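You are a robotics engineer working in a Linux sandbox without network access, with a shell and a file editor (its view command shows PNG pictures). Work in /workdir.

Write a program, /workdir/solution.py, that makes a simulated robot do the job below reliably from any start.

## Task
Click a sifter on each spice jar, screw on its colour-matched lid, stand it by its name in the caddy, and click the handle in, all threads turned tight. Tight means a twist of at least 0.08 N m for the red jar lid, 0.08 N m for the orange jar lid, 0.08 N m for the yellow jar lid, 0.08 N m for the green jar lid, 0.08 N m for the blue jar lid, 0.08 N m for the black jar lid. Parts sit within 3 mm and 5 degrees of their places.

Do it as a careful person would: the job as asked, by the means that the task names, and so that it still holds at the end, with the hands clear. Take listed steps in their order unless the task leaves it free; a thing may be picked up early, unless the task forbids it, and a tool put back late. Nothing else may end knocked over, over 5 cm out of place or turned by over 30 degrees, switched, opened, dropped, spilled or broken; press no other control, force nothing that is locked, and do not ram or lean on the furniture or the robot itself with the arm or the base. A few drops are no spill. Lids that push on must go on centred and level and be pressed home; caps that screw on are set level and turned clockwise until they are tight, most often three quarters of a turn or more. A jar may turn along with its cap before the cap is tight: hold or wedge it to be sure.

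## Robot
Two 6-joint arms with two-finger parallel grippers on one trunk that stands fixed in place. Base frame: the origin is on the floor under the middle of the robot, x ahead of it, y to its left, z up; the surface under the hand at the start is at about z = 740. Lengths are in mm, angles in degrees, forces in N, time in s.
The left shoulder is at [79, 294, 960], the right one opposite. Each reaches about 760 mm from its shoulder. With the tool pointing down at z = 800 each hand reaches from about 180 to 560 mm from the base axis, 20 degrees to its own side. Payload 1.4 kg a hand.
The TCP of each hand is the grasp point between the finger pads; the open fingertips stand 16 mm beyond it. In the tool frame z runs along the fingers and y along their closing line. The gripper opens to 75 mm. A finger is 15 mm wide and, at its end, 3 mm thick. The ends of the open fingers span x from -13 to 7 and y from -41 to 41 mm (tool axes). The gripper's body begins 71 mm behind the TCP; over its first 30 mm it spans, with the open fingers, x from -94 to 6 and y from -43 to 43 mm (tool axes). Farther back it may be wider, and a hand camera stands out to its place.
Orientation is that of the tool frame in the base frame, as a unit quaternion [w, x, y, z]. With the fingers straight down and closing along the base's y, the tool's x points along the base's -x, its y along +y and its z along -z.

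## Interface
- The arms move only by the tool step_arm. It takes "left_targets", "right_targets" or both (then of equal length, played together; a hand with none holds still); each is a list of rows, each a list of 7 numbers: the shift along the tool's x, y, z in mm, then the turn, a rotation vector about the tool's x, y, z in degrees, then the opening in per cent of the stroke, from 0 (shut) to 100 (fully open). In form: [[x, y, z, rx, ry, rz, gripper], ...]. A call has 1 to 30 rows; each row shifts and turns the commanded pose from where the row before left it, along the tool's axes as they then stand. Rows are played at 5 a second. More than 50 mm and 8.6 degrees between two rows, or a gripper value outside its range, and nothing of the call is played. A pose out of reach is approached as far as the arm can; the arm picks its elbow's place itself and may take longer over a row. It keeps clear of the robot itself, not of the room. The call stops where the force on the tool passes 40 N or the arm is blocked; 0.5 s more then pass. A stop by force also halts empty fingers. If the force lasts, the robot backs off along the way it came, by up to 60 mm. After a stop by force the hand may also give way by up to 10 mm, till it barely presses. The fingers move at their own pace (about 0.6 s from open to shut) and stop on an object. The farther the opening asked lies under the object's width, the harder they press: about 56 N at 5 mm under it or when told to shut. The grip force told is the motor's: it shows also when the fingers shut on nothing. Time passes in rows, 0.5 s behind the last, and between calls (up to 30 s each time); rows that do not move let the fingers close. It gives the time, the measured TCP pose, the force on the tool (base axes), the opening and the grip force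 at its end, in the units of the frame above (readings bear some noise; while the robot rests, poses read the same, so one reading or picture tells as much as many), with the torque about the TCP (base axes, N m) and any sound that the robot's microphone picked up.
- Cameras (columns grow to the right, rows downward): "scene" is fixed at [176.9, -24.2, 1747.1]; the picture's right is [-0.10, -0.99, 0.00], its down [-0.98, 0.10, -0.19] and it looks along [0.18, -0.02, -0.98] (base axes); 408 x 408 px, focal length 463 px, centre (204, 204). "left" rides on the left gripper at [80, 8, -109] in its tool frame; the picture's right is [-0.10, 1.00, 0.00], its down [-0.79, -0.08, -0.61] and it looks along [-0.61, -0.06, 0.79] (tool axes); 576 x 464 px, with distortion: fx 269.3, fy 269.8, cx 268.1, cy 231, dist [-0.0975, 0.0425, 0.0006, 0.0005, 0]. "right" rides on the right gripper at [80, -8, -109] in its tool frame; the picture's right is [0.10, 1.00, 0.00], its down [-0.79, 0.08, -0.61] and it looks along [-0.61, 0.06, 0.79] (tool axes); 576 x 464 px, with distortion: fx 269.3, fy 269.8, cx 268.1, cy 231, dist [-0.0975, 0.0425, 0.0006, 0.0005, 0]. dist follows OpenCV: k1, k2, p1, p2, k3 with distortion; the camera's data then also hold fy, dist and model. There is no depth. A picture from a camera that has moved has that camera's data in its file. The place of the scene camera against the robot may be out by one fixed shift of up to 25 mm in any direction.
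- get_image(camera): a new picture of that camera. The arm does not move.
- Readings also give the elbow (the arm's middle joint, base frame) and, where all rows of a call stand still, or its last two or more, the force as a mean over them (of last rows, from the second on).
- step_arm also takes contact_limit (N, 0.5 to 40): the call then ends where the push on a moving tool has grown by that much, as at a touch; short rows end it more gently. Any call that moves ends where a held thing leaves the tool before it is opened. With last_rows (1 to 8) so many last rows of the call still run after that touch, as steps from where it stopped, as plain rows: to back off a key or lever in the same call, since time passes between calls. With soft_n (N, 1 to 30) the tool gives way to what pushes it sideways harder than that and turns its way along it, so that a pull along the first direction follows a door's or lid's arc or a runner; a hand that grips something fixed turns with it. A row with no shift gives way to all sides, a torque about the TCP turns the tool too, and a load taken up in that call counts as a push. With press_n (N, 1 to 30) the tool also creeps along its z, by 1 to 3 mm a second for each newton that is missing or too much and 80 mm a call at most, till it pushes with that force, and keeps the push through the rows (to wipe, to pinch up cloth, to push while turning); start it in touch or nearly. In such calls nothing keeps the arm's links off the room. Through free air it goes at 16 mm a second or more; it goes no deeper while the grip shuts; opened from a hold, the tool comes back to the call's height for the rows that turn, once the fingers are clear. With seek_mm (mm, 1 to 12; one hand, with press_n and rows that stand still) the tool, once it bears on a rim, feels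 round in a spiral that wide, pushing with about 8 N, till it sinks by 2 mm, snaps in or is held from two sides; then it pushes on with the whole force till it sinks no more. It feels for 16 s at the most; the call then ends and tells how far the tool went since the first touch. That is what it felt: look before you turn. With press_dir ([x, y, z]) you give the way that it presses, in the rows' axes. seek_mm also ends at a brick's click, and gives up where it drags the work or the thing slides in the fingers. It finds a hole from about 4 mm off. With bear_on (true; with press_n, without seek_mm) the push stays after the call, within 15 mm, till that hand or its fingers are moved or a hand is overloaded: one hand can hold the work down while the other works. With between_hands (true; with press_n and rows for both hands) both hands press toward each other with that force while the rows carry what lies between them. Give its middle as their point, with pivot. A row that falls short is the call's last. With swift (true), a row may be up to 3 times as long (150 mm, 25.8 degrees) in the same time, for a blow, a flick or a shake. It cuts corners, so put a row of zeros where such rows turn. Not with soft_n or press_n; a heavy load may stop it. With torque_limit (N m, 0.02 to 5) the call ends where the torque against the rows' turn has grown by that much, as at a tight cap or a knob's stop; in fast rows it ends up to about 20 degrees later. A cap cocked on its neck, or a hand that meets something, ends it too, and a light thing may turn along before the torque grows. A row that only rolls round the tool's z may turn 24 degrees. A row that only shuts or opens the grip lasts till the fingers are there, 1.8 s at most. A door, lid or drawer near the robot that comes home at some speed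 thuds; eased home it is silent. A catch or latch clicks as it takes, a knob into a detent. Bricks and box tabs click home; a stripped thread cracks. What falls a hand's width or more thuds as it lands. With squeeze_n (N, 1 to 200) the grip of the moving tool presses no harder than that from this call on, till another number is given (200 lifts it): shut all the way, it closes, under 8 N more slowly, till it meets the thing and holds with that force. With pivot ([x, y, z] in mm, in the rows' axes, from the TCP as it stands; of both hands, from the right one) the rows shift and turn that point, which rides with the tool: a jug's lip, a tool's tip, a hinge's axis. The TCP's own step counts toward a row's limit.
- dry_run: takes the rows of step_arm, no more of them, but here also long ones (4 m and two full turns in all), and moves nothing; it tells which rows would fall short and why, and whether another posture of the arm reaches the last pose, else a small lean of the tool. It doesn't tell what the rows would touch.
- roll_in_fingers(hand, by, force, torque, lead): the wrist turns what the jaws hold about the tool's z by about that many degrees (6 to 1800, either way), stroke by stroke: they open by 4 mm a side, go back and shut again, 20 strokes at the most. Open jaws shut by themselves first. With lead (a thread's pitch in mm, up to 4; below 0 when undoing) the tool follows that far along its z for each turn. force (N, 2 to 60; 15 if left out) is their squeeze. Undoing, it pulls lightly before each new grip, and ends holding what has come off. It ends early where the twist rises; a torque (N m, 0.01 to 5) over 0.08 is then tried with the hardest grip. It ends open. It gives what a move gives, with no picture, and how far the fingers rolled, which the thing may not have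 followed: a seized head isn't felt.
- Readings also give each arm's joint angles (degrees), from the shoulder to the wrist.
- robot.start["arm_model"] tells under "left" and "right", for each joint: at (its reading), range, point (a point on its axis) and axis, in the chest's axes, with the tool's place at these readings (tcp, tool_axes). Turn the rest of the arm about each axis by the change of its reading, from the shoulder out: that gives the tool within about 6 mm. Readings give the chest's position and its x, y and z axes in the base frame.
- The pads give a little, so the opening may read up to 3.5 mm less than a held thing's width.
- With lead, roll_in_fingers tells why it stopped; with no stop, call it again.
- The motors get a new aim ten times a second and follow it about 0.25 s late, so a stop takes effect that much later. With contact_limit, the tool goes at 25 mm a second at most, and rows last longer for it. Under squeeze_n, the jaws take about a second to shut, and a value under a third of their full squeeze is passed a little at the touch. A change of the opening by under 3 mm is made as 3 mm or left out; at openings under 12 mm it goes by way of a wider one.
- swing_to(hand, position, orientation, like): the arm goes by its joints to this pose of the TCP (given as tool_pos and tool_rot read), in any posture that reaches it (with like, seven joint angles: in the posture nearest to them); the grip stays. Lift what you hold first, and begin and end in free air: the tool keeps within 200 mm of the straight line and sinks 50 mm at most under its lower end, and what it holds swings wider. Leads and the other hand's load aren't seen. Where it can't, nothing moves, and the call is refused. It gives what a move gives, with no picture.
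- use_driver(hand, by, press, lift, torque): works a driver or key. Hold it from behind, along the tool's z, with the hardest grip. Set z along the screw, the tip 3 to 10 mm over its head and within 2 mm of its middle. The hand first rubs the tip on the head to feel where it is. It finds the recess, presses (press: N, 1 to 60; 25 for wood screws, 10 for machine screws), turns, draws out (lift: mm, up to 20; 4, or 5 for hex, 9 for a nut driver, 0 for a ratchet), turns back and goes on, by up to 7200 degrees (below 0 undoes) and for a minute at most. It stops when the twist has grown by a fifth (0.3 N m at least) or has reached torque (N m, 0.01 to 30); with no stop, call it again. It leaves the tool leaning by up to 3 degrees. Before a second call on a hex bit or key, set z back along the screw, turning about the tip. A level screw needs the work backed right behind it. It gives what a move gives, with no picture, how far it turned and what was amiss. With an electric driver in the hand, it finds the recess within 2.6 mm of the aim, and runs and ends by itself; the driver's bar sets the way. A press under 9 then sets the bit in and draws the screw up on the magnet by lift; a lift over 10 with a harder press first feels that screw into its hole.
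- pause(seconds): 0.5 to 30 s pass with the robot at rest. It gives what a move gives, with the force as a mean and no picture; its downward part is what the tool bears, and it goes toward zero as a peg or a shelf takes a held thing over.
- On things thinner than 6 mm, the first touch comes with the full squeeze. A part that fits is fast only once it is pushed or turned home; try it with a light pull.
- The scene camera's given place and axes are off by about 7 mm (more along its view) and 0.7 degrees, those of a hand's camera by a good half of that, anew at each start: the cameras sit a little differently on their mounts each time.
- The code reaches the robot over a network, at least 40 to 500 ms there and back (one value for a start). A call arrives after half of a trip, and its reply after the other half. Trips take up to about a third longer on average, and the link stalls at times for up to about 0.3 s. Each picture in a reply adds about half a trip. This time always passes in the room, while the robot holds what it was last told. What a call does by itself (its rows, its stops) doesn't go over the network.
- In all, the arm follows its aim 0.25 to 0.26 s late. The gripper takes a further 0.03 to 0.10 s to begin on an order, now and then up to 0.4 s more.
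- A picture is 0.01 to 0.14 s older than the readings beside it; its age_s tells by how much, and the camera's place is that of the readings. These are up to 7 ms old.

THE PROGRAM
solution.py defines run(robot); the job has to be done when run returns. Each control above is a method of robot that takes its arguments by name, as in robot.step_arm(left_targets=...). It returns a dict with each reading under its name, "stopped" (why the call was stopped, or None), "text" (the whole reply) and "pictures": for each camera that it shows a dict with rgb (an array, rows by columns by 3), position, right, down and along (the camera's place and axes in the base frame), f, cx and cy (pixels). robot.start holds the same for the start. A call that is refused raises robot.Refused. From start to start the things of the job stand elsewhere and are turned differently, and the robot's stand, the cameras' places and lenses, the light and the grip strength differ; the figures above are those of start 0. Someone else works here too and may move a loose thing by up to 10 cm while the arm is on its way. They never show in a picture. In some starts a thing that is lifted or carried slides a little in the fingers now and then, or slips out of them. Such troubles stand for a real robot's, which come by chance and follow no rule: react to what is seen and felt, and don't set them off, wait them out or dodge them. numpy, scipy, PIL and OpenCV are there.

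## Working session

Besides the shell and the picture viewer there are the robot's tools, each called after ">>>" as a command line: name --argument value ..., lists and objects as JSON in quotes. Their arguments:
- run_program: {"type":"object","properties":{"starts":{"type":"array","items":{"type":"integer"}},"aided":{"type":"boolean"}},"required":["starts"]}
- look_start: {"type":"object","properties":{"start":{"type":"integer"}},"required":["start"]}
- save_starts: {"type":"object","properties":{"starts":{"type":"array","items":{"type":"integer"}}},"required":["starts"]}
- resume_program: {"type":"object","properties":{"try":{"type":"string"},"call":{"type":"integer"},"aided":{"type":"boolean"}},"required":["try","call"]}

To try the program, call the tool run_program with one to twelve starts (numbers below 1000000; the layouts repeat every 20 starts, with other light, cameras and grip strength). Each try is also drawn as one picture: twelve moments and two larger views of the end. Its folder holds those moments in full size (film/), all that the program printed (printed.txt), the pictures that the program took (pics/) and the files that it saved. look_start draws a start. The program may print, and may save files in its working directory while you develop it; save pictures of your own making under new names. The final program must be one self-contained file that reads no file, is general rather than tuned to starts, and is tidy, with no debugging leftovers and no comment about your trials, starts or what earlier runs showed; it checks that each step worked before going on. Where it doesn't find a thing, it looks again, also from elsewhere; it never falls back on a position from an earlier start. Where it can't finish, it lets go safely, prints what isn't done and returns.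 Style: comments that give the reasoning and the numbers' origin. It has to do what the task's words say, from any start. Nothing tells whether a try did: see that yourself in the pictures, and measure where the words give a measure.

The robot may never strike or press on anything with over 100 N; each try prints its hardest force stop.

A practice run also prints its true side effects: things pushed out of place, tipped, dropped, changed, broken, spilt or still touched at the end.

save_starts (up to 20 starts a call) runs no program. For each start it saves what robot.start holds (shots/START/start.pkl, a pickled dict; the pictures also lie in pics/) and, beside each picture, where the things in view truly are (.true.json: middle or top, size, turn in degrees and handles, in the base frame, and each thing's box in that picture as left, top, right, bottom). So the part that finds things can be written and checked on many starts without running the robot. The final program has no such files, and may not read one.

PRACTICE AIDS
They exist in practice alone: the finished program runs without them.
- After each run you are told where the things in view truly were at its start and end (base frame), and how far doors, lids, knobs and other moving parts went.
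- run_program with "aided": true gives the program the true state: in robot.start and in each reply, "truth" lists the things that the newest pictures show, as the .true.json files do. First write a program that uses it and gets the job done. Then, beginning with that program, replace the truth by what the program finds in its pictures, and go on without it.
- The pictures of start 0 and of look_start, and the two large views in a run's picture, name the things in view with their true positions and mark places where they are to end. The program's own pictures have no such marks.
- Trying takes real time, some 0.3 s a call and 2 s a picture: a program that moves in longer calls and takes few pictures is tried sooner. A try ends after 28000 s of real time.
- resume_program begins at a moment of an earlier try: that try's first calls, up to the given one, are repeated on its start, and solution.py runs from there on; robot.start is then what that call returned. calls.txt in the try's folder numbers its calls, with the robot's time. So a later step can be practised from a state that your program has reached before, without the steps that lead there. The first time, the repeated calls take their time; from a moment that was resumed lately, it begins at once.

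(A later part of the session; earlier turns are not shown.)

```bash
cd /workdir; cat src/h_job.py | head -420
```

```text
# --------------------------------------------------------------------------
# Skills
# --------------------------------------------------------------------------

SQUEEZE = {"sifter": 30, "lid": 40, "jar": 40, "handle": 56}        # N: twice what the pushes need
WEIGHT = {"sifter": 0.0, "lid": 0.1, "jar": 1.2, "handle": 0.6}     # N, by how far each pulls the hand down
PULSE = np.array([0.3, 0.55, 0.8, 1, 1, 1, 0.7, 0.4, 0.15, 0])      # a push, row by row
TIGHT = 0.11        # N m over the free running twist: the 0.08 asked for, and the reading's scatter


class Hands(Planner):
    def park(self, arm):
        """Out to the side, where it is clear of the other arm and of the scene camera's view."""
        if not arm.parked:
            side = SIDE[arm.hand]
            arm.glide(self.route(arm, pointing([200, 480 * side, 1000], 50 * side)))
            arm.parked = True

    def travel(self, arm, goal):
        self.park(next(other for other in self.arms if other is not arm))
        arm.parked = False
        arm.glide(self.route(arm, goal))

    def overview(self):
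        for arm in self.arms:
            self.park(arm)
        return self.look_from_above()

    def look_at_load(self, arm):
        """Measure how the held thing lies in the fingers, allowing for more and more of a slide."""
        held = arm.held
        for slide in (1, 3, 8):
            if not arm.still_holds():
                raise Setback(f"the {held} slipped out")
            # Between flat pads a thing can slide and turn in their plane only.
            self.belief.loosen(held.index, slide * np.array([0.7, 0.05, 0.7, 0.05, 0.05, 0.05]))
            held.may_turn([0, 1, 0], BITE, slide * (0.3 if held is self.handle else 1.0))
            if held is self.handle:     # its round bar can also roll between them
                held.may_turn(held.local()[:3, 0], BITE, slide * 1.0)
            survey = self.look(arm)
            if survey.sees(held):
                break
        return survey

    def expect(self, arm, thing):
        """Look, and make sure that this thing, and what the hand holds, are where they should be."""
        before = thing.at
        survey = self.look_at_load(arm) if arm.held else self.look(arm)
        if arm.held and not survey.sees(arm.held):
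            raise Setback(f"the {arm.held} doesn't lie in the fingers as it should")
        if not survey.sees(thing):
            self.missed.add(thing)
            raise Setback(f"the {thing} isn't to be seen in its place")
        if apart(thing.at, before) > 12:
            raise Setback(f"the {thing} has been moved")

    def aimed(self, arm, base, heading):
        """The tool's pose, at this heading, that has the held thing upright with its underside at base."""
        local = arm.held.local()
        axis = local[:3, 2]
        pose = pointing([0, 0, 0], heading, np.degrees(np.arctan2(-axis[0], -axis[2])))
        pose = frame(turn=np.degrees(np.cross(pose[:3, :3] @ axis, UP))) @ pose
        return shifted(pose, base - (pose @ local)[:3, 3])

    def clasp(self, arm, thing):
        """Shut the fingers on a thing and note how it lies between them."""
        arm.grip(0, squeeze_n=SQUEEZE[thing.kind])
        arm.send([], rest=2)
        if abs(arm.width - (width_of(thing) - 1.5)) > 3:      # the pads give by 1.5 mm
            raise Setback(f"the fingers shut to {arm.width:.0f} mm on the {thing}")
        local = inverse(arm.pose()) @ thing.pose()
        # The pads centre it and square it up.
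        if thing is self.handle:
            axis, bite = local[:3, 0], UP * GRIP_Z
        else:
            axis, bite = local[:3, 2], UP * bite_height(thing, 0)
        centred = carry(local, bite) * [1, 0, 1]
        local = frame(turn=rot(np.degrees(np.cross(axis, axis * [1, 0, 1]))) @ local[:3, :3])
        thing.put(shifted(local, centred - carry(local, bite)), [0.6, 0.3, 0.6, 0.1, 0.1, 0.1], arm)
        thing.may_turn([0, 1, 0], BITE, 0.4)
        thing.may_turn(local[:3, 0], BITE, 2.0 if thing is self.handle else 0.3)
        arm.take(thing, WEIGHT[thing.kind])

    def close_in(self, arm, thing, goal, offset, opening):
        """Stop short of the pose that goal gives, look, and put the open fingers round the thing."""
        self.attempt = (thing, arm, *attitude(goal())[:2])
        arm.open_to(opening)
        self.travel(arm, shifted(goal(), offset))
        self.expect(arm, thing)
        for other in self.missed:
            if apart(other.at, thing.at) < 200:
                raise Setback(f"the {other} is gone from its place, and may be in the way")
        pose = goal()
        if self.obstacles(thing).clearance(pose, hand_points(opening)) < -4:
            raise Setback(f"something has come too close to the {thing}")
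        arm.slide(pose, mm=9)
        arm.settle(pose, BITE, 1.0, tries=2)

    def pick(self, arm, thing, pitch, heading):
        self.close_in(arm, thing, lambda: grasp(thing, thing.at, heading, pitch),
                      UP * (height_of(thing) - bite_height(thing, pitch) + 32), width_of(thing) + SPARE)
        self.clasp(arm, thing)

    def let_go(self, arm, rise=42.0, spare=SPARE):
        """Open and leave: straight up, or back along the fingers from the handle's bar."""
        way, spare = (-arm.pose()[:3, 2], 2 * SPARE) if arm.held is self.handle else (UP, spare)
        arm.take(None, 0.0)
        arm.grip(arm.width + spare)
        away = arm.reachable(shifted(arm.pose(), way * rise))
        if away is not None:
            arm.slide(away, mm=12)

    def set_down(self, arm, place, heading):
        thing = arm.held
        self.travel(arm, self.aimed(arm, place + UP * 18, heading))
        self.look_at_load(arm)
        if any(gap_to(t, place) < width_of(thing) / 2 + 4 for t in self.known if t.holder is None):
            raise Setback(f"the place for setting the {thing} down is taken")
        arm.slide(self.aimed(arm, place - UP * 2, heading), mm=3)
        thing.stand(*thing.at[:2])
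        self.let_go(arm, height_of(thing) - bite_height(thing, 0) + 32)
        self.expect(arm, thing)

    def shift(self, thing, place, here):
        _, arm, pitch, taking, setting = shared(here, self.holds(thing, place, list(here)))
        self.pick(arm, thing, pitch, taking)
        self.set_down(arm, place, setting)

    def insert(self, arm, goal, seat, mouth, depth):
        """Lower the held thing into or over something. goal gives the tool's pose for a height of
        its underside; it has gone in once it sinks from mouth to near depth under a light push."""
        self.travel(arm, goal(mouth + 20))
        self.expect(arm, seat)
        arm.heard = ""
        for attempt in range(8):
            point = arm.held.local()[:3, 3]
            arm.slide(goal(mouth + 4), mm=5)
            self.expect(arm, seat)
            # If it keeps landing on the rim, the picture misleads: feel round it in a widening spiral.
            aside = level(137.5 * attempt, 0.8 * np.sqrt(max(attempt - 1, 0)))
            arm.settle(shifted(goal(mouth + 3), aside), point, 0.6, tries=4)
            arm.steer(shifted(goal(depth), aside), point, mm=1.5)
            arm.bear([goal(depth)] * 2, [2, 4], point, rest=1)
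            if arm.miss(goal(depth), point)[2] < (mouth - depth) / 2:
                return
            arm.take(arm.held, WEIGHT[arm.held.kind])
        raise Setback(f"the {arm.held} keeps landing on the rim of the {seat}")

    def press_home(self, arm, pose, forces):
        """Push harder and harder until something clicks. Each push rises and falls within one call,
        since the controller takes a hand that stays far short of its aim for blocked."""
        for force in forces:
            if not arm.has_clicked():
                with contextlib.suppress(Setback):
                    arm.bear([pose] * len(PULSE), force * PULSE, arm.held.local()[:3, 3])
        return arm.has_clicked()

    def click_sifter(self, sifter, jar, arm, pitch, taking, setting):
        def goal(height):
            return self.aimed(arm, jar.at + UP * height, setting)

        self.pick(arm, sifter, pitch, taking)
        self.insert(arm, goal, jar, JAR_H, SIFTER_RESTS)
        if not self.press_home(arm, goal(SIFTED_H - SIFTER_H), (22, 27, 32)):      # it takes about 18 N
            raise Setback(f"the sifter didn't click on the {jar}")
        self.sifters.remove(sifter)
        jar.top = "sifter"
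        self.belief.loosen(jar.index, Thing.ON_TABLE)
        self.let_go(arm, 35)
        self.expect(arm, jar)

    def put_lid_on(self, jar, arm, taking, span):
        def goal(height):
            return self.aimed(arm, jar.at + UP * height, span[1])

        self.pick(arm, self.lid_of(jar), 0, taking)
        self.insert(arm, goal, jar, SIFTED_H, LID_RESTS)
        self.lids.remove(arm.held)
        jar.top = "lid"
        self.turn_lid(arm, jar, span)

    def lid_grasp(self, jar, heading):
        return grasp(self.lid_of(jar), jar.at + UP * (height_of(jar) - LID_H), heading, 0)

    def clasp_lid(self, arm, jar):
        self.lid_of(jar).put(frame(jar.at + UP * (height_of(jar) - LID_H)), np.zeros(6))
        self.clasp(arm, self.lid_of(jar))

    def tighten(self, jar, arm, span):
        """Go on with a lid whose turning was broken off."""
        self.close_in(arm, jar, lambda: self.lid_grasp(jar, span[1]), UP * 42, TURN_OPENING)
        self.clasp_lid(arm, jar)
        self.turn_lid(arm, jar, span)

    def turn_lid(self, arm, jar, span):
        """Turn clockwise, in strokes, until the twist has twice in a row been TIGHT over what it is while
        the lid runs free. The hand bears down on the lid, which holds the jar by its friction on the table,
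        with 6 mN m a newton. At 30 N the jar gives way at 0.18 N m: twice what is asked, and no thread strips."""
        lid, heading, free, twists = arm.held, span[1], [], []
        self.belief.loosen(jar.index, Thing.ON_TABLE)
        while not jar.fast:
            if heading < span[0] + 12:
                self.ease_off(arm, heading)
                self.wind_back(arm, jar, span)
                heading = span[1]
            running = jar.turned < 385      # the twist rises over the last 40 degrees before the seat
            step = min(67 if running else 20, heading - span[0])
            force = 10 if running else 30 if jar.turned < 600 else 35
            shares = np.linspace(0, 1, int(step / 7) + 3)[1:]
            base = np.r_[jar.at[:2], lid.at[2]]
            poses = [self.aimed(arm, base - UP * THREAD_PITCH * step * share / 360, heading - step * share)
                     for share in shares]
            arm.bear(poses, np.interp(shares, [0, 0.6], [-arm.lift, force]), lid.local()[:3, 3], rest=2)
            if not arm.still_holds():
                raise Setback(f"the fingers slipped off the {lid}")
            heading, jar.turned = heading - step, jar.turned + step
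            (free if running else twists).append(arm.twist)
            jar.fast = len(twists) > 2 and min(twists[-2:]) - np.median(free or [0.03]) > TIGHT
            if jar.turned > 720 and not jar.fast:
                print(f"The {lid} is down on its seat, but its twist reads only {max(twists):.2f} N m.")
                jar.fast = True
        self.ease_off(arm, heading)
        jar.stand(*lid.at[:2])
        self.let_go(arm)
        self.expect(arm, jar)

    def ease_off(self, arm, heading):
        pose = self.aimed(arm, arm.held.at, heading)
        arm.bear([pose] * 4, -arm.lift * np.array([0.65, 0.35, 0.1, 0]), arm.lift_point)

    def wind_back(self, arm, jar, span):
        arm.take(None, 0.0)
        arm.grip(TURN_OPENING)
        start = attitude(arm.pose())[0]
        sweep = (span[1] - start) % 360
        arm.glide([self.lid_grasp(jar, start + sweep * share) for share in eased(sweep / 7)])
        arm.settle(self.lid_grasp(jar, span[1]), BITE, 1.0, tries=2)
        self.clasp_lid(arm, jar)

    def well(self, jar, height=WELL_FLOOR):
        return carry(self.caddy.pose(), [*WELLS[jar.colour], height])

    def stand_in_well(self, jar, arm, pitch, taking, setting):
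        def goal(height):
            return self.aimed(arm, self.well(jar, height), setting)

        self.pick(arm, jar, pitch, taking)
        self.insert(arm, goal, self.caddy, CADDY_SIZE[2], WELL_FLOOR)
        jar.put(frame([*WELLS[jar.colour], WELL_FLOOR]), [0.5, 0.5, 0.5, 1, 1, 0.01], self.caddy)
        self.belief.loosen(self.caddy.index, Thing.ON_TABLE * 0.5)
        self.let_go(arm, spare=11)      # the next jar's lid is 20 mm away
        self.expect(arm, jar)

    def handle_pose(self, holder, seat, height):
        """The tool's pose that has the handle over this seat of its holder, its legs' ends at height."""
        return holder.pose() @ frame(UP * height, seat[:3, :3]) @ inverse(self.handle.local())

    def fit_handle(self, arm, grip, seat):
        handle, caddy, in_stand = self.handle, self.caddy, self.handle.holder is self.stand
        self.close_in(arm, handle, lambda: handle.pose() @ grip, -45 * (handle.pose() @ grip)[:3, 2],
                      width_of(handle) + 2 * SPARE)
        self.clasp(arm, handle)
        arm.heard = ""
        if in_stand:
            arm.slide(raised(arm.pose(), STAND_SIZE[2] + 12), mm=5)
            self.insert(arm, lambda z: self.handle_pose(caddy, seat, z), caddy, CADDY_SIZE[2], HANDLE_RESTS)
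        handle.fast = self.press_home(arm, self.handle_pose(caddy, seat, HANDLE_FLOOR), (20, 26, 32))   # about 15 N
        handle.put(seat, [0.3, 0.3, 3, 0.5, 0.3, 0.3], caddy)
        self.let_go(arm)
        self.expect(arm, handle)
        if not handle.fast:
            raise Setback("the handle didn't click in")

    def put_back(self, arm):
        """Put the handle back in its stand, or anything else down on a free place nearby."""
        thing = arm.held
        arm.take(thing, WEIGHT[thing.kind])
        if thing is self.handle:
            seat = frame(UP * STAND_FLOOR)
            self.insert(arm, lambda z: self.handle_pose(self.stand, seat, z), self.stand, STAND_SIZE[2], STAND_FLOOR)
            thing.put(seat, LOOSE_IN_STAND, self.stand)
            self.let_go(arm)
            return
        pitch = attitude(self.aimed(arm, thing.at, 0))[1]
        here = {(arm, pitch): (0, 0)}
        place = self.halfway(thing, here, here)
        if place is None:
            raise Setback(f"there is no room to set the {thing} down")
        self.set_down(arm, place, self.holds(thing, place, here)[arm, pitch][1])

    def free_hands(self):
        """Free the hands without harm, whatever they were doing."""
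        for arm in self.arms:
            thing = arm.held
            carried = thing in self.things and thing.holder is arm
            if carried and arm.still_holds():
                self.put_back(arm)
            elif thing or arm.opening == 0:
                if carried:     # it has fallen: look for it below the hand
                    thing.stand(*thing.at[:2])
                    self.missed.add(thing)
                self.let_go(arm)


# --------------------------------------------------------------------------
# The job
# --------------------------------------------------------------------------

# Places (for the left arm; mirrored for the right), heading, pitch and lean from which a hand's camera
# looks the table over. They differ in every joint, which tells the joints' errors apart.
LOOKOUTS = (((310, 100, 955), -5, 5, 0), ((420, 110, 955), 5, 22, -10), ((330, 280, 940), 15, 10, 10),
            ((320, 30, 935), -70, 10, -12), ((340, 60, 935), 35, 15, 0))
# Places whose surroundings together cover what the hands can reach.
DISTRICTS = np.array([(280, 0), (300, -250), (330, -480), (560, -400), (600, -130), (600, 200), (300, 280)], float)
MOST_STEPS, MOST_SETBACKS = 120, 30     # the job takes some 30 steps


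class Job(Hands):
    def __init__(self, robot):
        super().__init__(robot)
        self.searches = 0

    def get_bearings(self):
        survey = self.overview()
        for arm in self.arms:
            side = SIDE[arm.hand]
            for (x, y, z), heading, pitch, lean in LOOKOUTS:
                self.travel(arm, pointing([x, y * side, z], heading * side, pitch, lean * side))
                self.look(arm)
        if not self.known:
            raise Setback("nothing of the job is to be seen")
        survey.view.pose = self.scene_camera(self.belief.mean)
        self.map_table(survey.view)

    def comb_table(self):
        """Look everywhere for what hasn't been found, each time from another side."""
        self.searches += 1
        self.overview()
        for place in DISTRICTS:
            views = list(self.viewpoints(place))
            if views and len(self.known) < len(self.things):
                arm, pose = views[self.searches % len(views)]
                self.travel(arm, pose)
                self.look(arm)

    def find_missed(self):
        """Look for what isn't in its place: from above, then from close by and from several sides."""
        if self.missed:
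            self.overview()
        for thing in [t for t in self.things if t in self.missed]:
            for arm, pose in self.viewpoints(thing.at) if thing in self.missed else ():
                if thing in self.missed:
                    self.travel(arm, pose)
                    self.look(arm)
            if thing in self.missed:
                print(f"The {thing} can't be found.")
                self.missed.discard(thing)
                if thing is not self.handle:    # that is tall: keep clear of where it may still be
                    thing.rough = thing.holder = None

    def keen(self, arm):
        """Changing arms takes time."""
        return 0.0 if arm.parked else 0.6

    def nearest_foot(self, point):
        return min(apart(point, arm.chain.foot) for arm in self.arms)

    def jars_at_hand(self):
        return [thing for thing in self.loose() if thing.kind == "jar"]

    def relays(self, thing, here, there):
        """No one grip serves at both ends: set the thing down in between."""
        place = self.halfway(thing, here, there)
        if place is not None:
            yield lambda: self.shift(thing, place, here)

    def bench_steps(self):
        """Lids are turned with the hand upright, which only reaches 46 cm: bring the jars within that."""
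        for jar in sorted(self.jars_at_hand(), key=lambda jar: self.nearest_foot(jar.at)):
            if not jar.fast and not self.turnable(jar):
                here = self.holds(jar, jar.at)
                place = self.bench(jar, here)
                if place is not None:
                    yield lambda: self.shift(jar, place, here)

    def sifter_steps(self):
        sifters = [thing for thing in self.loose() if thing.kind == "sifter"]
        jars = [jar for jar in self.jars_at_hand() if not jar.top]
        if not (sifters and jars):
            return
        heres = {sifter: self.holds(sifter, sifter.at) for sifter in sifters}
        theres = {jar: self.holds(sifters[0], jar.at + UP * SIFTER_RESTS, ignore=[jar]) for jar in jars}
        ways = {sifter: [(shared(heres[sifter], theres[jar]), jar) for jar in jars
                         if shared(heres[sifter], theres[jar])] for sifter in sifters}
        # The sifter with the fewest jars open to it chooses first.
        for sifter in sorted(sifters, key=lambda s: (not ways[s], len(ways[s]), self.nearest_foot(s.at))):
            if ways[sifter]:
                way, jar = max(ways[sifter], key=lambda option: option[0][0] + self.keen(option[0][1]))
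                yield lambda: self.click_sifter(sifter, jar, *way[1:])
            else:
                yield from self.relays(sifter, heres[sifter], max(theres.values(), key=len))

    def lid_steps(self):
        options = []
        for jar in [jar for jar in self.jars_at_hand() if jar.top and not jar.fast]:
            lid, spans = self.lid_of(jar), {arm: self.turning_range(arm, jar, jar.at) for arm in self.arms}
            there = {(arm, 0): ((span[1] - span[0]) / 100, span) for arm, span in spans.items() if span}
            if jar.top == "lid" and there:
                arm = max(there, key=lambda grip: there[grip][0])[0]
                yield lambda: self.tighten(jar, arm, spans[arm])
            elif lid in self.loose():
                here = self.holds(lid, lid.at)
                way = shared(here, there)
                rank = way[0] / 10 + self.keen(way[1]) if way else max([self.keen(a) for a, _ in here] + [0])
                options.append((rank, lid, jar, way, here, there))
        for _, lid, jar, way, here, there in sorted(options, key=lambda option: -option[0]):
            if way:
                yield lambda: self.put_lid_on(jar, way[1], *way[3:])
```

```bash
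cd /workdir; sed -n 420,530p src/h_job.py; cat src/c_arm.py
```

```text
                yield lambda: self.put_lid_on(jar, way[1], *way[3:])
            else:
                yield from self.relays(lid, here, there)

    def well_steps(self, jars):
        """Far wells first: reaching for them, the hand's camera passes low over the near ones."""
        for jar in sorted(jars, key=lambda jar: -self.nearest_foot(self.well(jar)) - self.well(jar)[0] / 2):
            here, there = self.holds(jar, jar.at), self.holds(jar, self.well(jar))
            way = shared(here, there)
            if way:
                yield lambda: self.stand_in_well(jar, *way[1:])
            else:
                yield from self.relays(jar, here, there)

    def handle_steps(self):
        handle = self.handle
        if (handle in self.known and handle.holder and not handle.fast
                and all(jar.holder is self.caddy for jar in self.jars)):
            options = [(merit, arm, grip, seat) for arm in self.arms for merit, grip, seat in self.handle_grasps(arm)]
            if options:
                yield lambda: self.fit_handle(*max(options, key=lambda option: option[0])[1:])

    def clearing_steps(self, needs):
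        """Where the hand can't get to one of these things at its place, move away what is in its way."""
        for thing, base in needs:
            for other in [] if self.holds(thing, base) else self.loose():
                if other is thing or apart(other.at, base) > 200:
                    continue
                with self.supposing(other, NOWHERE):
                    grips = foremost(self.holds(thing, base))
                here = self.holds(other, other.at)

                def judge(place):
                    leg = shared(here, self.holds(other, place, foremost(here)))
                    with self.supposing(other, place):
                        if leg and self.holds(thing, base, grips):
                            return leg[0] + 3 * (other.kind == "jar" and self.turnable(other))

                if grips and here:
                    place = self.best_spot(other, 15, lambda places: -distances(places, other.at) / 300, judge)
                    if place is not None:
                        yield lambda: self.shift(other, place, here)

    def steps(self):
        """All that can be done next, in the task's order. Only what can't be done at all is passed over."""
        def where(things):
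            return [(thing, thing.at) for thing in things if thing in self.loose()]

        if not self.bare.any():
            yield self.get_bearings
        if len(self.known) < len(self.things) and self.searches < 3:
            yield self.comb_table
        yield from self.bench_steps()
        yield from self.sifter_steps()
        yield from self.clearing_steps(where(self.sifters))
        yield from self.lid_steps()
        yield from self.clearing_steps(where(self.lids + [jar for jar in self.jars if not jar.fast]))
        if self.caddy in self.known:
            capped = [jar for jar in self.jars_at_hand() if jar.fast]
            yield from self.well_steps(capped)
            yield from self.clearing_steps(where(capped) + [(jar, self.well(jar)) for jar in capped])
            yield from self.handle_steps()
        if not all(arm.parked for arm in self.arms):
            yield self.overview     # the hands end clear of the work, and all is checked once more

    def next_step(self):
        self.sort_colours()
        return next(self.steps(), None)

    def work(self):
        setbacks = 0
        for count in itertools.count():
            try:
                self.free_hands()
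                if count >= MOST_STEPS or setbacks >= MOST_SETBACKS:
                    for arm in self.arms:
                        self.park(arm)
                    break
                self.find_missed()
                self.attempt, step = None, self.next_step()
                if step is None:
                    break
                step()
            except (Setback, self.robot.Refused) as setback:
                print(f"Setback: {setback}.")
                setbacks += 1
                self.failed += [self.attempt] if self.attempt else []
                if setbacks > MOST_SETBACKS + 3:
                    break
        self.report()

    def report(self):
        undone = []
        for jar in self.jars:
            lacks = [words for words, done in (("sifter", jar.top), ("tight lid", jar.fast),
                                               ("place in the caddy", jar.holder is self.caddy)) if not done]
            undone += [f"the {jar} lacks its {', '.join(lacks)}"] if lacks else []
        undone += [] if self.handle.fast else ["the handle isn't clicked in"]
        undone += [f"the {arm.hand} hand still holds the {arm.held}" for arm in self.arms if arm.held]
        print("Not done: " + "; ".join(undone) + "." if undone else "The job is done.")


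def run(robot):
    Job(robot).work()


# --------------------------------------------------------------------------
# An arm: where its hand truly is, and how to get it somewhere
# --------------------------------------------------------------------------

class Setback(Exception):
    """A step did not work; the caller looks again and tries anew."""


STROKE = 75.0
PLAY = np.array([0.07, 0.04, 0.04, 0.06, 0.08, 0.08])       # degrees left unexplained, per joint
# The joints give like springs (degrees per N m): 80 N m/rad in the arm, 10 in the wrist.
GIVE = np.degrees(1 / np.array([80.0, 80.0, 80.0, 10.0, 10.0, 10.0]))
FRICTION = np.array([0.22, 0.60, 0.48, 0.33, 0.36, 0.40])   # degrees a joint rests short of its aim
STICKING = np.array([0.08, 0.1, 0.08, 0.12, 0.2, 0.2])      # and how much that scatters


def eased(rows):
    """Shares of a way for each row, slow at both ends."""
    count = int(np.ceil(1.3 * rows)) + 1
    return (1 - np.cos(np.pi * np.arange(1, count + 1) / count)) / 2


class Arm:
    """The readings come from the motors. The true pose follows from them through a shifted,
    tilted foot, a zero error in each joint, sag under gravity and the gears' backlash."""

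    def __init__(self, robot, hand, belief):
        self.robot, self.hand, self.belief = robot, hand, belief
        self.chain = Chain(hand)
        self.foot = belief.add([8, 6, 4, 0.6, 0.8, 0.01], [0, 0, 0, 0, -0.8, 0])
        self.zero = belief.add([0.5, 0.5, 0.5, 2.2, 2.2, 2.2])
        self.sag = belief.add([0, 0.02, 0.02, 0.08, 0.15, 0.15], [0, 0.04, 0.025, 0.26, 0.2, 0.2])
        self.backlash = belief.add([0.06] * 6, 0.13)
        self.play = belief.add(PLAY)
        self.index = np.r_[self.foot, self.zero, self.sag, self.backlash, self.play]
        self.mount = belief.add([3.5] * 3 + [0.25] * 3)
        side = SIDE[hand]
        right, along = np.array([-0.0975 * side, 0.9952, 0]), np.array([-0.609, -0.0597 * side, 0.7909])
        self.camera_mount = given_pose({"position": [80, 8 * side, -109.4], "right": right,
                                        "down": np.cross(along, right), "along": along})
        self.reading_bias = np.zeros(3)
        self.lift = 0.0                 # N upward, on a load; below zero while it presses down
        self.lift_point = np.zeros(3)   # where, in the tool frame
        self.trailing = np.zeros(6)     # -1 to 1: where each link lies in its backlash
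        self.q = self.chain.solve(self.read_pose(robot.start))
        self.note(robot.start)
        self.note_picture(robot.start["pictures"][hand])
        self.aim, self.aim_is_sure = self.chain.tool(self.q), True
        self.friction, self.droop = FRICTION, np.zeros(6)
        self.opening = 100.0
        self.held, self.held_width = None, 0.0
        self.parked = False
        self.heard = ""
        self.fingers = Thing(belief, "fingers")
        self.fingers.put(np.eye(4), np.zeros(6), self)
        self.finger_sightings = 0

    # ---- where it is

    def read_pose(self, reply):
        w, x, y, z = reply[self.hand + "_tool_rot"]
        sine = np.linalg.norm([x, y, z])
        turn = np.degrees(2 * np.arctan2(sine, w)) * np.array([x, y, z]) / max(sine, 1e-9)
        return frame(np.array(reply[self.hand + "_tool_pos"]) - self.reading_bias, turn)

    def set_angles(self, q):
        if q is not None:
            moved = np.abs(q - self.q)
            self.trailing = np.clip(self.trailing - (q - self.q) * (moved > 0.1) / 0.15, -1, 1)
            self.belief.fade(self.play, np.exp(-moved / 2 - moved.max() / 40), PLAY)
            self.q = q
        self.load = self.chain.gravity(self.q) - self.effort(self.q)

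    def effort(self, q):
        """The joint torques that the lift takes."""
        if not self.lift:
            return np.zeros(6)
        return self.chain.torques(q, self.lift * UP, carry(self.chain.tool(q), self.lift_point))

    def note(self, reply):
        self.reply = reply
        self.width = reply[self.hand + "_grip_width"]
        self.force = np.array(reply.get(self.hand + "_mean force", reply[self.hand + "_ft_force"]))
        self.twist = reply[self.hand + "_torque"][2]
        self.set_angles(self.chain.solve(self.read_pose(reply)))

    def note_picture(self, picture):
        """A picture's camera data give the read pose with more digits than the readings do."""
        pose = given_pose(picture) @ inverse(self.camera_mount)
        error = np.clip(self.read_pose(self.reply)[:3, 3] - pose[:3, 3], -1, 1)
        self.reading_bias = self.reading_bias + error * (0.3 if self.reading_bias.any() else 1)
        self.set_angles(self.chain.solve(pose))

    def joint_error(self, values, load, trailing):
        weighed = np.tanh(load / 0.1)       # 0.1 N m of weight takes up the backlash
        side = weighed + (1 - np.abs(weighed)) * trailing
        return values[self.zero] + values[self.sag] * load + values[self.backlash] * side + values[self.play]

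    def footing(self, values):
        step = values[self.foot]
        return frame(self.chain.foot + step[:3], step[3:]) @ frame(-self.chain.foot)

    def pose(self, values=None):
        values = self.belief.mean if values is None else values
        q = self.q + self.joint_error(values, self.load, self.trailing)
        return self.footing(values) @ self.chain.tool(q)

    def camera_in_hand(self, values=None):
        values = self.belief.mean if values is None else values
        return nudged(self.camera_mount, values[self.mount])

    def camera(self, values=None):
        return self.pose(values) @ self.camera_in_hand(values)

    def angles_for(self, pose, trailing=0.0):
        """The readings at which the hand truly has this pose, or None."""
        values = self.belief.mean
        q = self.chain.solve(inverse(self.footing(values)) @ pose)
        if q is None:
            return None
        return q - self.joint_error(values, self.chain.gravity(q) - self.effort(q), trailing)

    def slack_at(self, pose):
        values = self.belief.mean
        q = self.chain.solve(inverse(self.footing(values)) @ pose)
        return slack(None if q is None else q - values[self.zero])

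    def reachable(self, pose):
        """High up, the wrist can't point straight down far out: the pose tipped outward as needed."""
        across = level(bearing(pose[:3, 3] - self.chain.foot) - 90)
        for tip in np.arange(0, 25, 1.5):
            tipped = nudged(pose, np.r_[0, 0, 0, across * tip])
            if self.slack_at(tipped) >= 2.5:
                return tipped
        return None

    # ---- moving

    def send(self, aims, rest=0, **options):
        """Play aims (joint readings) as rows. Rows are steps, so the aim is kept track of here."""
        if not self.aim_is_sure:
            self.fix_aim()
        rows, pose = [], self.aim
        for aim in aims:
            for point in line(pose, self.chain.tool(aim), 49, 8.5):
                step = inverse(pose) @ point
                rows.append([*step[:3, 3].tolist(), *rotvec(step[:3, :3]).tolist(), self.opening])
                pose = point
        rows += [[0.0] * 6 + [self.opening]] * rest
        for first in range(0, len(rows), 30):
            reply = self.robot.step_arm(**{self.hand + "_targets": rows[first:first + 30]}, **options)
            self.note(reply)
            self.heard += str(reply.get("heard", ""))
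            if reply["stopped"] or f"{self.hand} hand out of reach" in reply["text"]:
                self.aim = self.chain.tool(self.q)
                self.aim_is_sure = "commanded pose is now the measured one" in reply["text"]
                raise Setback(f"the {self.hand} arm stopped short: {reply['stopped'] or 'out of reach'}")
        self.aim = pose

    def angles_along(self, poses):
        path, last, trailing = [], self.q, self.trailing
        for pose in poses:
            q = self.angles_for(pose, trailing)
            if slack(q) < 0.5:
                raise Setback(f"out of the {self.hand} arm's reach")
            trailing = np.clip(trailing - (q - last) / 0.3, -1, 1)
            last = self.angles_for(pose, trailing)
            path.append(last)
        return path

    def follow(self, path, rest=0):
        """Run through joint angles, aiming ahead of each moving joint by its friction."""
        start, anchor, way, aims = self.q, self.q, np.zeros(6), []
        for q in path:
            moving = np.abs(q - anchor) > 0.08
            way = np.where(moving, np.sign(q - anchor), way)
            anchor = np.where(moving, q, anchor)
            aims.append(anchor + way * self.friction + self.droop + GIVE * self.effort(anchor))
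        self.send(aims, rest)
        return way * (np.abs(self.q - start) > 0.5), self.q - anchor

    def glide(self, poses, rest=0):
        """Follow poses in free air, and learn a little from where the joints come to rest."""
        way, past = self.follow(self.angles_along(poses), rest)
        past = np.clip(past, -0.5, 0.5) * (way != 0)
        self.friction = self.friction - 0.06 * way * past
        self.droop = self.droop - 0.06 * past

    def slide(self, goal, mm=20.0):
        """A straight move that starts and ends gently, at about mm a row."""
        start = self.pose()
        step = twist(start, goal)
        rows = max(np.linalg.norm(step[:3]) / mm, np.linalg.norm(step[3:]) / 5)
        self.glide([nudged(start, step * share) for share in eased(rows)])

    def steer(self, goal, point, mm=2.0, rest=0):
        """A short, exact move of a point of the hand. A joint that moves at all sticks and slips
        by a tenth of a degree or two, so only those move that gain more than this puts at risk."""
        wanted = self.angles_along([goal])[0] - self.q
        points, axes, _ = self.chain.joint_lines(self.q)
        lever = np.radians(np.cross(axes, carry(self.chain.tool(self.q), point) - points))
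        effect = np.hstack([lever * [1, 1, 0.5], axes * 0.7]).T     # a degree weighs 0.7 mm
        risk = (effect ** 2).sum(0) * STICKING ** 2
        options = []
        for moving in itertools.product((0, 1), repeat=6):
            step = np.linalg.lstsq(effect * moving, effect @ wanted, rcond=None)[0]
            options.append((np.sum((effect @ (wanted - step)) ** 2) + risk @ moving, step))
        step = min(options, key=lambda option: option[0])[1]
        count = int(np.linalg.norm(step @ lever) / mm) + 2
        self.follow([self.q + step * (i + 1) / count for i in range(count)], rest)

    def miss(self, goal, point):
        return carry(self.pose(), point) - carry(goal, point)

    def settle(self, goal, point, within, tries):
        """Correct the hand until this point of it is sideways within so many mm of its goal."""
        for _ in range(tries):
            miss = self.miss(goal, point)
            if np.hypot(*miss[:2]) < within and abs(miss[2]) < 2 * within:
                return
            self.steer(goal, point, rest=1)

    def bear(self, poses, forces, point, rest=0):
        """Hold these poses while pushing down with these forces at a point of the hand.
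        The aims lie beyond the poses by what each joint gives under its share of the force."""
        aims, last, self.lift_point = [], self.q, point
        for pose, force in zip(poses, forces):
            self.lift = -force
            q = self.angles_for(pose)
            if slack(q) < 0.5:
                raise Setback(f"out of the {self.hand} arm's reach")
            aims.append(q + GIVE * self.effort(q) + self.droop + self.friction * np.clip((q - last) / 0.5, -1, 1))
            last = q
        self.send(aims, rest)

    def fix_aim(self):
        """After a stop the aim is known only roughly; a swing to where the hand is sets it anew."""
        position, orientation, like = (self.reply[self.hand + name] for name in
                                       ("_tool_pos", "_tool_rot", "_joint angles"))
        self.aim, self.aim_is_sure = self.read_pose(self.reply), True
        with contextlib.suppress(self.robot.Refused):
            self.note(self.robot.swing_to(hand=self.hand, position=position, orientation=orientation, like=like))

    def has_clicked(self):
        return "snap" in self.heard or "click" in self.heard

    def take(self, thing, weight):
        self.held, self.held_width, self.lift = thing, self.width, weight
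        self.lift_point = thing.local()[:3, 3] if thing else np.zeros(3)

    def still_holds(self):
        return self.width > self.held_width - 5

    def open_to(self, width):
        """Takes effect with the next rows."""
        self.opening = float(np.clip(100 * width / STROKE, 0, 100))

    def grip(self, width, **options):
        self.open_to(width)
        self.send([], rest=1, **options)
```

```bash
cd /workdir; cat src/a_geom.py src/b_belief.py
```

```text
import collections
import contextlib
import itertools

import cv2
import numpy as np
from scipy import ndimage

SIDE = {"left": 1, "right": -1}
TABLE = 740.0
UP = np.array([0.0, 0.0, 1.0])
DOWN = np.diag([-1.0, 1.0, -1.0])       # the tool's axes with the fingers straight down


# --------------------------------------------------------------------------
# Poses: 4 x 4 matrices, mm and degrees
# --------------------------------------------------------------------------

def rot(vector):
    return cv2.Rodrigues(np.radians(np.asarray(vector, float)))[0]


def rotvec(matrix):
    """Rotation vector of a matrix, exact for tiny turns too."""
    skew = np.array([matrix[2, 1] - matrix[1, 2], matrix[0, 2] - matrix[2, 0],
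                     matrix[1, 0] - matrix[0, 1]]) / 2
    sine, cosine = np.linalg.norm(skew), (np.trace(matrix) - 1) / 2
    if cosine < -0.9:
        return np.degrees(cv2.Rodrigues(np.ascontiguousarray(matrix))[0].ravel())
    return np.degrees(skew * (np.arctan2(sine, cosine) / sine if sine > 1e-12 else 1))


def frame(position=(0, 0, 0), turn=(0, 0, 0)):
    pose = np.eye(4)
    pose[:3, :3] = turn if np.ndim(turn) == 2 else rot(turn)
    pose[:3, 3] = position
    return pose


def inverse(pose):
    return frame(-pose[:3, :3].T @ pose[:3, 3], pose[:3, :3].T)


def carry(pose, points):
    return np.asarray(points, float) @ pose[:3, :3].T + pose[:3, 3]


def shifted(pose, shift):
    return frame(shift) @ pose


def raised(pose, height):
    return shifted(pose, UP * height)


def twist(start, end):
    """Shift and turn from one pose to another, in base axes."""
    return np.r_[end[:3, 3] - start[:3, 3], rotvec(end[:3, :3] @ start[:3, :3].T)]


def nudged(pose, step):
    return frame(pose[:3, 3] + step[:3], rot(step[3:]) @ pose[:3, :3])


def line(start, end, mm=25.0, degrees=7.0):
    """Evenly spaced poses after start, up to and including end."""
    step = twist(start, end)
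    count = int(max(1, np.ceil(np.linalg.norm(step[:3]) / mm),
                    np.ceil(np.linalg.norm(step[3:]) / degrees)))
    return [nudged(start, step * (i + 1) / count) for i in range(count)]


def pointing(position, heading=0.0, pitch=0.0, lean=0.0):
    """Tool pose: fingers down, leaned to the left, pitched forward, turned to heading."""
    return frame(position, rot([0, 0, heading]) @ rot([0, -pitch, 0]) @ rot([lean, 0, 0]) @ DOWN)


def attitude(pose):
    """Heading, pitch and lean of a tool pose."""
    turn = pose[:3, :3] @ DOWN
    return np.degrees([np.arctan2(turn[1, 0], turn[0, 0]), np.arcsin(np.clip(turn[2, 0], -1, 1)),
                       np.arctan2(turn[2, 1], turn[2, 2])])


def level(heading, length=1.0):
    return length * np.array([np.cos(np.radians(heading)), np.sin(np.radians(heading)), 0])


def bearing(vector):
    return np.degrees(np.arctan2(vector[1], vector[0]))


def wrapped(angle, period=360.0):
    return (angle + period / 2) % period - period / 2


def lean_of(pose):
    return np.degrees(np.arccos(np.clip(pose[2, 2], -1, 1)))


def apart(a, b):
    """Distance in the table's plane between two poses or points."""
    a, b = (np.asarray(v)[:2, 3] if np.ndim(v) == 2 else np.asarray(v)[:2] for v in (a, b))
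    return float(np.linalg.norm(a - b))


# --------------------------------------------------------------------------
# The arm's nominal geometry: robot.start["arm_model"] turned to zero angles
# --------------------------------------------------------------------------

JOINT_RANGE = np.array([[-148, 173], [-88, 118], [2, 175], [-88, 88], [2, 178], [-118, 118]], float)
UPPER_ARM, FOREARM, WRIST = 264.0, np.hypot(60, 245), 74.0
ELBOW_BEND = np.arctan2(60, 245)            # the forearm is cranked by 60 mm
TCP_FROM_WRIST = np.array([44.0, 0.0, 166.3])
# Link, centre of mass (x, inward, z at zero angles) and kg: rough figures, which only
# shape how the sag varies with posture; its size is estimated from the pictures.
MASSES = ((1, (80, 0, 1092), 1.47), (2, (40, 0, 1370), 0.98), (3, (20, 0, 1520), 0.47),
          (4, (20, 0, 1543), 0.4), (5, (20, 70, 1543), 0.7))


class Chain:
    def __init__(self, hand):
        side = self.side = SIDE[hand]
        self.foot = np.array([60.0, 300.0 * side, 960.0])
        self.points = np.array([[x, 300 * side, z] for x, z in (
            (60, 919), (80, 960), (80, 1224), (20, 1469), (20, 1543), (20, 1543))], float)
        self.axes = np.array([[0, 0, -side], [0, 1, 0], [0, 1, 0], [0, 1, 0],
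                              [-side, 0, 0], [0, 1, 0]], float)
        self.home = frame([64, 133.7 * side, 1543],
                          np.array([[1, 0, 0], [0, 0, -side], [0, side, 0]], float))

    def links(self, q):
        pose, poses = np.eye(4), []
        for point, axis, angle in zip(self.points, self.axes, q):
            turn = rot(axis * angle)
            pose = pose @ frame(point - turn @ point, turn)
            poses.append(pose)
        return poses

    def tool(self, q):
        return self.links(q)[-1] @ self.home

    def joint_lines(self, q):
        """A point on each joint's axis and its direction, and the links' poses."""
        links = self.links(q)
        points = np.array([carry(pose, p) for pose, p in zip(links, self.points)])
        axes = np.array([pose[:3, :3] @ a for pose, a in zip(links, self.axes)])
        return points, axes, links

    def torques(self, q, force, point):
        """Joint torques (N m) that a force at a point gives."""
        points, axes, _ = self.joint_lines(q)
        return (axes * np.cross((point - points) / 1000, force)).sum(1)

    def gravity(self, q):
        points, axes, links = self.joint_lines(q)
        total = np.zeros(6)
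        for link, (x, inward, z), mass in MASSES:
            arm = (carry(links[link], [x, (300 - inward) * self.side, z]) - points) / 1000
            total[:link + 1] += (9.81 * mass * (axes[:, 1] * arm[:, 0] - axes[:, 0] * arm[:, 1]))[:link + 1]
        return total

    def polar(self, pose):
        """Distance and bearing from the arm's foot, height, heading against that bearing, pitch
        and lean. Blending these moves the hand as the arm likes it and keeps a load upright."""
        swing = bearing(pose[:3, 3] - self.foot)
        heading, pitch, lean = attitude(pose)
        return np.array([apart(pose, self.foot), swing, pose[2, 3], wrapped(heading - swing), pitch, lean])

    def unpolar(self, values):
        out, swing, height, heading, pitch, lean = values
        return pointing([*(self.foot + level(swing, out))[:2], height], swing + heading, pitch, lean)

    def solve(self, pose):
        """Joint angles (elbow up) for a tool pose, or None where it is too far."""
        turn = pose[:3, :3]
        wrist = pose[:3, 3] - turn @ TCP_FROM_WRIST - self.foot
        swing = np.arctan2(wrist[1], wrist[0])
        ahead = np.array([np.cos(swing), np.sin(swing), 0])
        aside = np.array([-ahead[1], ahead[0], 0])
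        fingers = turn[:, 2]
        pitch = np.arctan2(fingers @ ahead, fingers[2]) % (2 * np.pi)
        out = wrist @ ahead - 20 - WRIST * np.sin(pitch)
        high = wrist[2] - WRIST * np.cos(pitch)
        cosine = (out ** 2 + high ** 2 - UPPER_ARM ** 2 - FOREARM ** 2) / (2 * UPPER_ARM * FOREARM)
        if abs(cosine) > 1:
            return None
        bend = np.arccos(cosine)
        shoulder = np.arctan2(out, high) - np.arctan2(FOREARM * np.sin(bend), UPPER_ARM + FOREARM * cosine)
        elbow = bend + ELBOW_BEND
        pitch_axis = np.cos(pitch) * ahead - np.sin(pitch) * UP
        roll = np.arctan2(pitch_axis @ turn[:, 1], pitch_axis @ turn[:, 0])
        return np.degrees([-self.side * swing, shoulder, elbow, pitch - shoulder - elbow,
                           np.pi / 2 + self.side * np.arcsin(np.clip(fingers @ aside, -1, 1)),
                           self.side * roll])


def slack(q):
    """Degrees to the nearest joint limit. A straight elbow counts as one, at half weight,
    since the last degrees before it gain no reach and make the arm hard to steer."""
    if q is None:
        return -90.0
    return min((q - JOINT_RANGE[:, 0]).min(), (JOINT_RANGE[:, 1] - q).min(),
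               (q[2] - np.degrees(ELBOW_BEND)) / 2)


# --------------------------------------------------------------------------
# Belief: one Kalman filter over the arms' errors, the cameras' and all places
# --------------------------------------------------------------------------

class Belief:
    def __init__(self):
        self.mean = np.zeros(0)
        self.cov = np.zeros((0, 0))

    def add(self, spread, mean=0.0):
        spread = np.asarray(spread, float)
        index = np.arange(len(self.mean), len(self.mean) + len(spread))
        self.mean = np.r_[self.mean, np.zeros(len(spread))]
        self.cov = np.pad(self.cov, (0, len(spread)))
        self.reset(index, spread, mean)
        return index

    def reset(self, index, spread, mean=0.0):
        self.mean[index] = mean
        self.cov[index] = 0
        self.cov[:, index] = 0
        self.cov[index, index] = np.square(spread)

    def tie(self, index, slopes):
        """Let freshly reset values also share the errors of those that they were derived from."""
        shared = slopes @ self.cov
        self.cov[index] += shared
        self.cov[:, index] += shared.T
        self.cov[np.ix_(index, index)] += shared @ slopes.T

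    def loosen(self, index, spread):
        """spread: a deviation for each value, or rows of changes that they may make together."""
        ways = np.diag(spread) if np.ndim(spread) == 1 else spread
        self.cov[np.ix_(index, index)] += ways.T @ ways

    def fade(self, index, keep, spread):
        """Let values that wander about zero lose all but the share keep of what was known."""
        self.mean[index] *= keep
        self.cov[index] *= keep[:, None]
        self.cov[:, index] *= keep
        self.loosen(index, np.sqrt(1 - keep ** 2) * spread)

    def slopes(self, pose_of, index):
        """How a pose (a function of the values) shifts and turns with each value."""
        pose, result = pose_of(self.mean), np.zeros((6, len(self.mean)))
        for i in index:
            values = self.mean.copy()
            values[i] += 1e-3
            result[:, i] = twist(pose, pose_of(values)) / 1e-3
        return result


class Thing:
    """A rigid thing: a rough pose, in the base frame or in its holder's, and a correction to it.
    Its origin is the middle of its underside."""

    ON_TABLE = np.array([1, 1, 0.01, 0.01, 0.01, 1])

    def __init__(self, belief, kind, colour=None):
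        self.belief, self.kind, self.colour = belief, kind, colour
        self.index = belief.add(np.zeros(6))
        self.rough = None       # None while its place is unknown
        self.holder = None      # an arm, or the thing that it sits in
        self.top = None         # of a jar: None, "sifter" or "lid"
        self.turned = 0.0       # of a jar: how many degrees its lid has been turned
        self.fast = False       # a jar's lid is tight, the handle has clicked in
        self.votes = collections.Counter()      # the colours that close pictures have shown it to have

    def __str__(self):
        return " ".join(filter(None, (self.colour, self.kind)))

    def stand(self, x, y, yaw=0.0, spread=2.0):
        self.put(frame([x, y, TABLE], [0, 0, yaw]), self.ON_TABLE * spread)

    def put(self, pose, spread, holder=None):
        self.rough, self.holder = pose, holder
        self.belief.reset(self.index, spread)

    def local(self, values=None):
        values = self.belief.mean if values is None else values
        return nudged(self.rough, values[self.index])

    def pose(self, values=None):
        local = self.local(values)
        return local if self.holder is None else self.holder.pose(values) @ local

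    def may_turn(self, axis, pivot, degrees):
        """Allow for a turn about an axis through pivot, both in the holder's frame."""
        turn = degrees * np.asarray(axis)
        self.belief.loosen(self.index, np.r_[np.cross(np.radians(turn), self.local()[:3, 3] - pivot), turn][None])

    @property
    def at(self):
        return self.pose()[:3, 3]

    @property
    def depends_on(self):
        return self.index if self.holder is None else np.r_[self.index, self.holder.index]


# --------------------------------------------------------------------------
# Cameras
# --------------------------------------------------------------------------

def given_pose(picture):
    u, _, v = np.linalg.svd(np.array([picture["right"], picture["down"], picture["along"]], float).T)
    return frame(picture["position"], u @ v)


class View:
    """A picture with its lens and the best known pose of its camera."""

    def __init__(self, picture, pose):
        self.rgb = np.ascontiguousarray(picture["rgb"])
        self.smooth = cv2.GaussianBlur(self.rgb.astype(np.float32), (0, 0), 0.6)
        self.focal = np.array([picture["f"], picture.get("fy", picture["f"])], float)
        self.centre = np.array([picture["cx"], picture["cy"]], float)
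        self.dist = np.array(picture.get("dist", np.zeros(5)), float)
        self.pose = pose
        self.hidden = np.zeros(self.rgb.shape[:2], np.uint8)

    @property
    def eye(self):
        return self.pose[:3, 3]

    def project(self, points):
        local = (np.asarray(points, float) - self.eye) @ self.pose[:3, :3]
        depth = np.maximum(local[..., 2], 1.0)
        x, y = np.clip(local[..., 0] / depth, -3, 3), np.clip(local[..., 1] / depth, -3, 3)
        k1, k2, p1, p2, k3 = self.dist
        r = x * x + y * y
        gain = 1 + r * (k1 + r * (k2 + r * k3))
        return np.stack([x * gain + 2 * p1 * x * y + p2 * (r + 2 * x * x),
                         y * gain + p1 * (r + 2 * y * y) + 2 * p2 * x * y], -1) * self.focal + self.centre

    def sample(self, pixels, image=None):
        image = self.smooth if image is None else image
        pixels = np.asarray(pixels, np.float32)
        grid = pixels.reshape(-1, pixels.shape[-2], 2)
        values = cv2.remap(image, grid[..., 0], grid[..., 1], cv2.INTER_LINEAR,
                           borderMode=cv2.BORDER_REPLICATE)
        return values.reshape(pixels.shape[:-1] + image.shape[2:])

    def shows(self, pixels, border=3):
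        height, width = self.hidden.shape
        inside = ((pixels > border) & (pixels < [width - 1 - border, height - 1 - border])).all(-1)
        return inside & (self.sample(pixels, self.hidden) == 0)

    def hide(self, corners, grow):
        """Mask the convex body with these corners."""
        mix = np.linspace(0, 1, 5)[:, None, None, None]
        points = (mix * corners[:, None] + (1 - mix) * corners[None]).reshape(-1, 3)
        points = points[(points - self.eye) @ self.pose[:3, 2] > 10]
        if len(points):
            hull = cv2.convexHull(np.clip(self.project(points), -3000, 3000).astype(np.int32))
            cv2.fillConvexPoly(self.hidden, hull, 255)
            cv2.polylines(self.hidden, [hull], True, 255, 2 * grow + 1)
```

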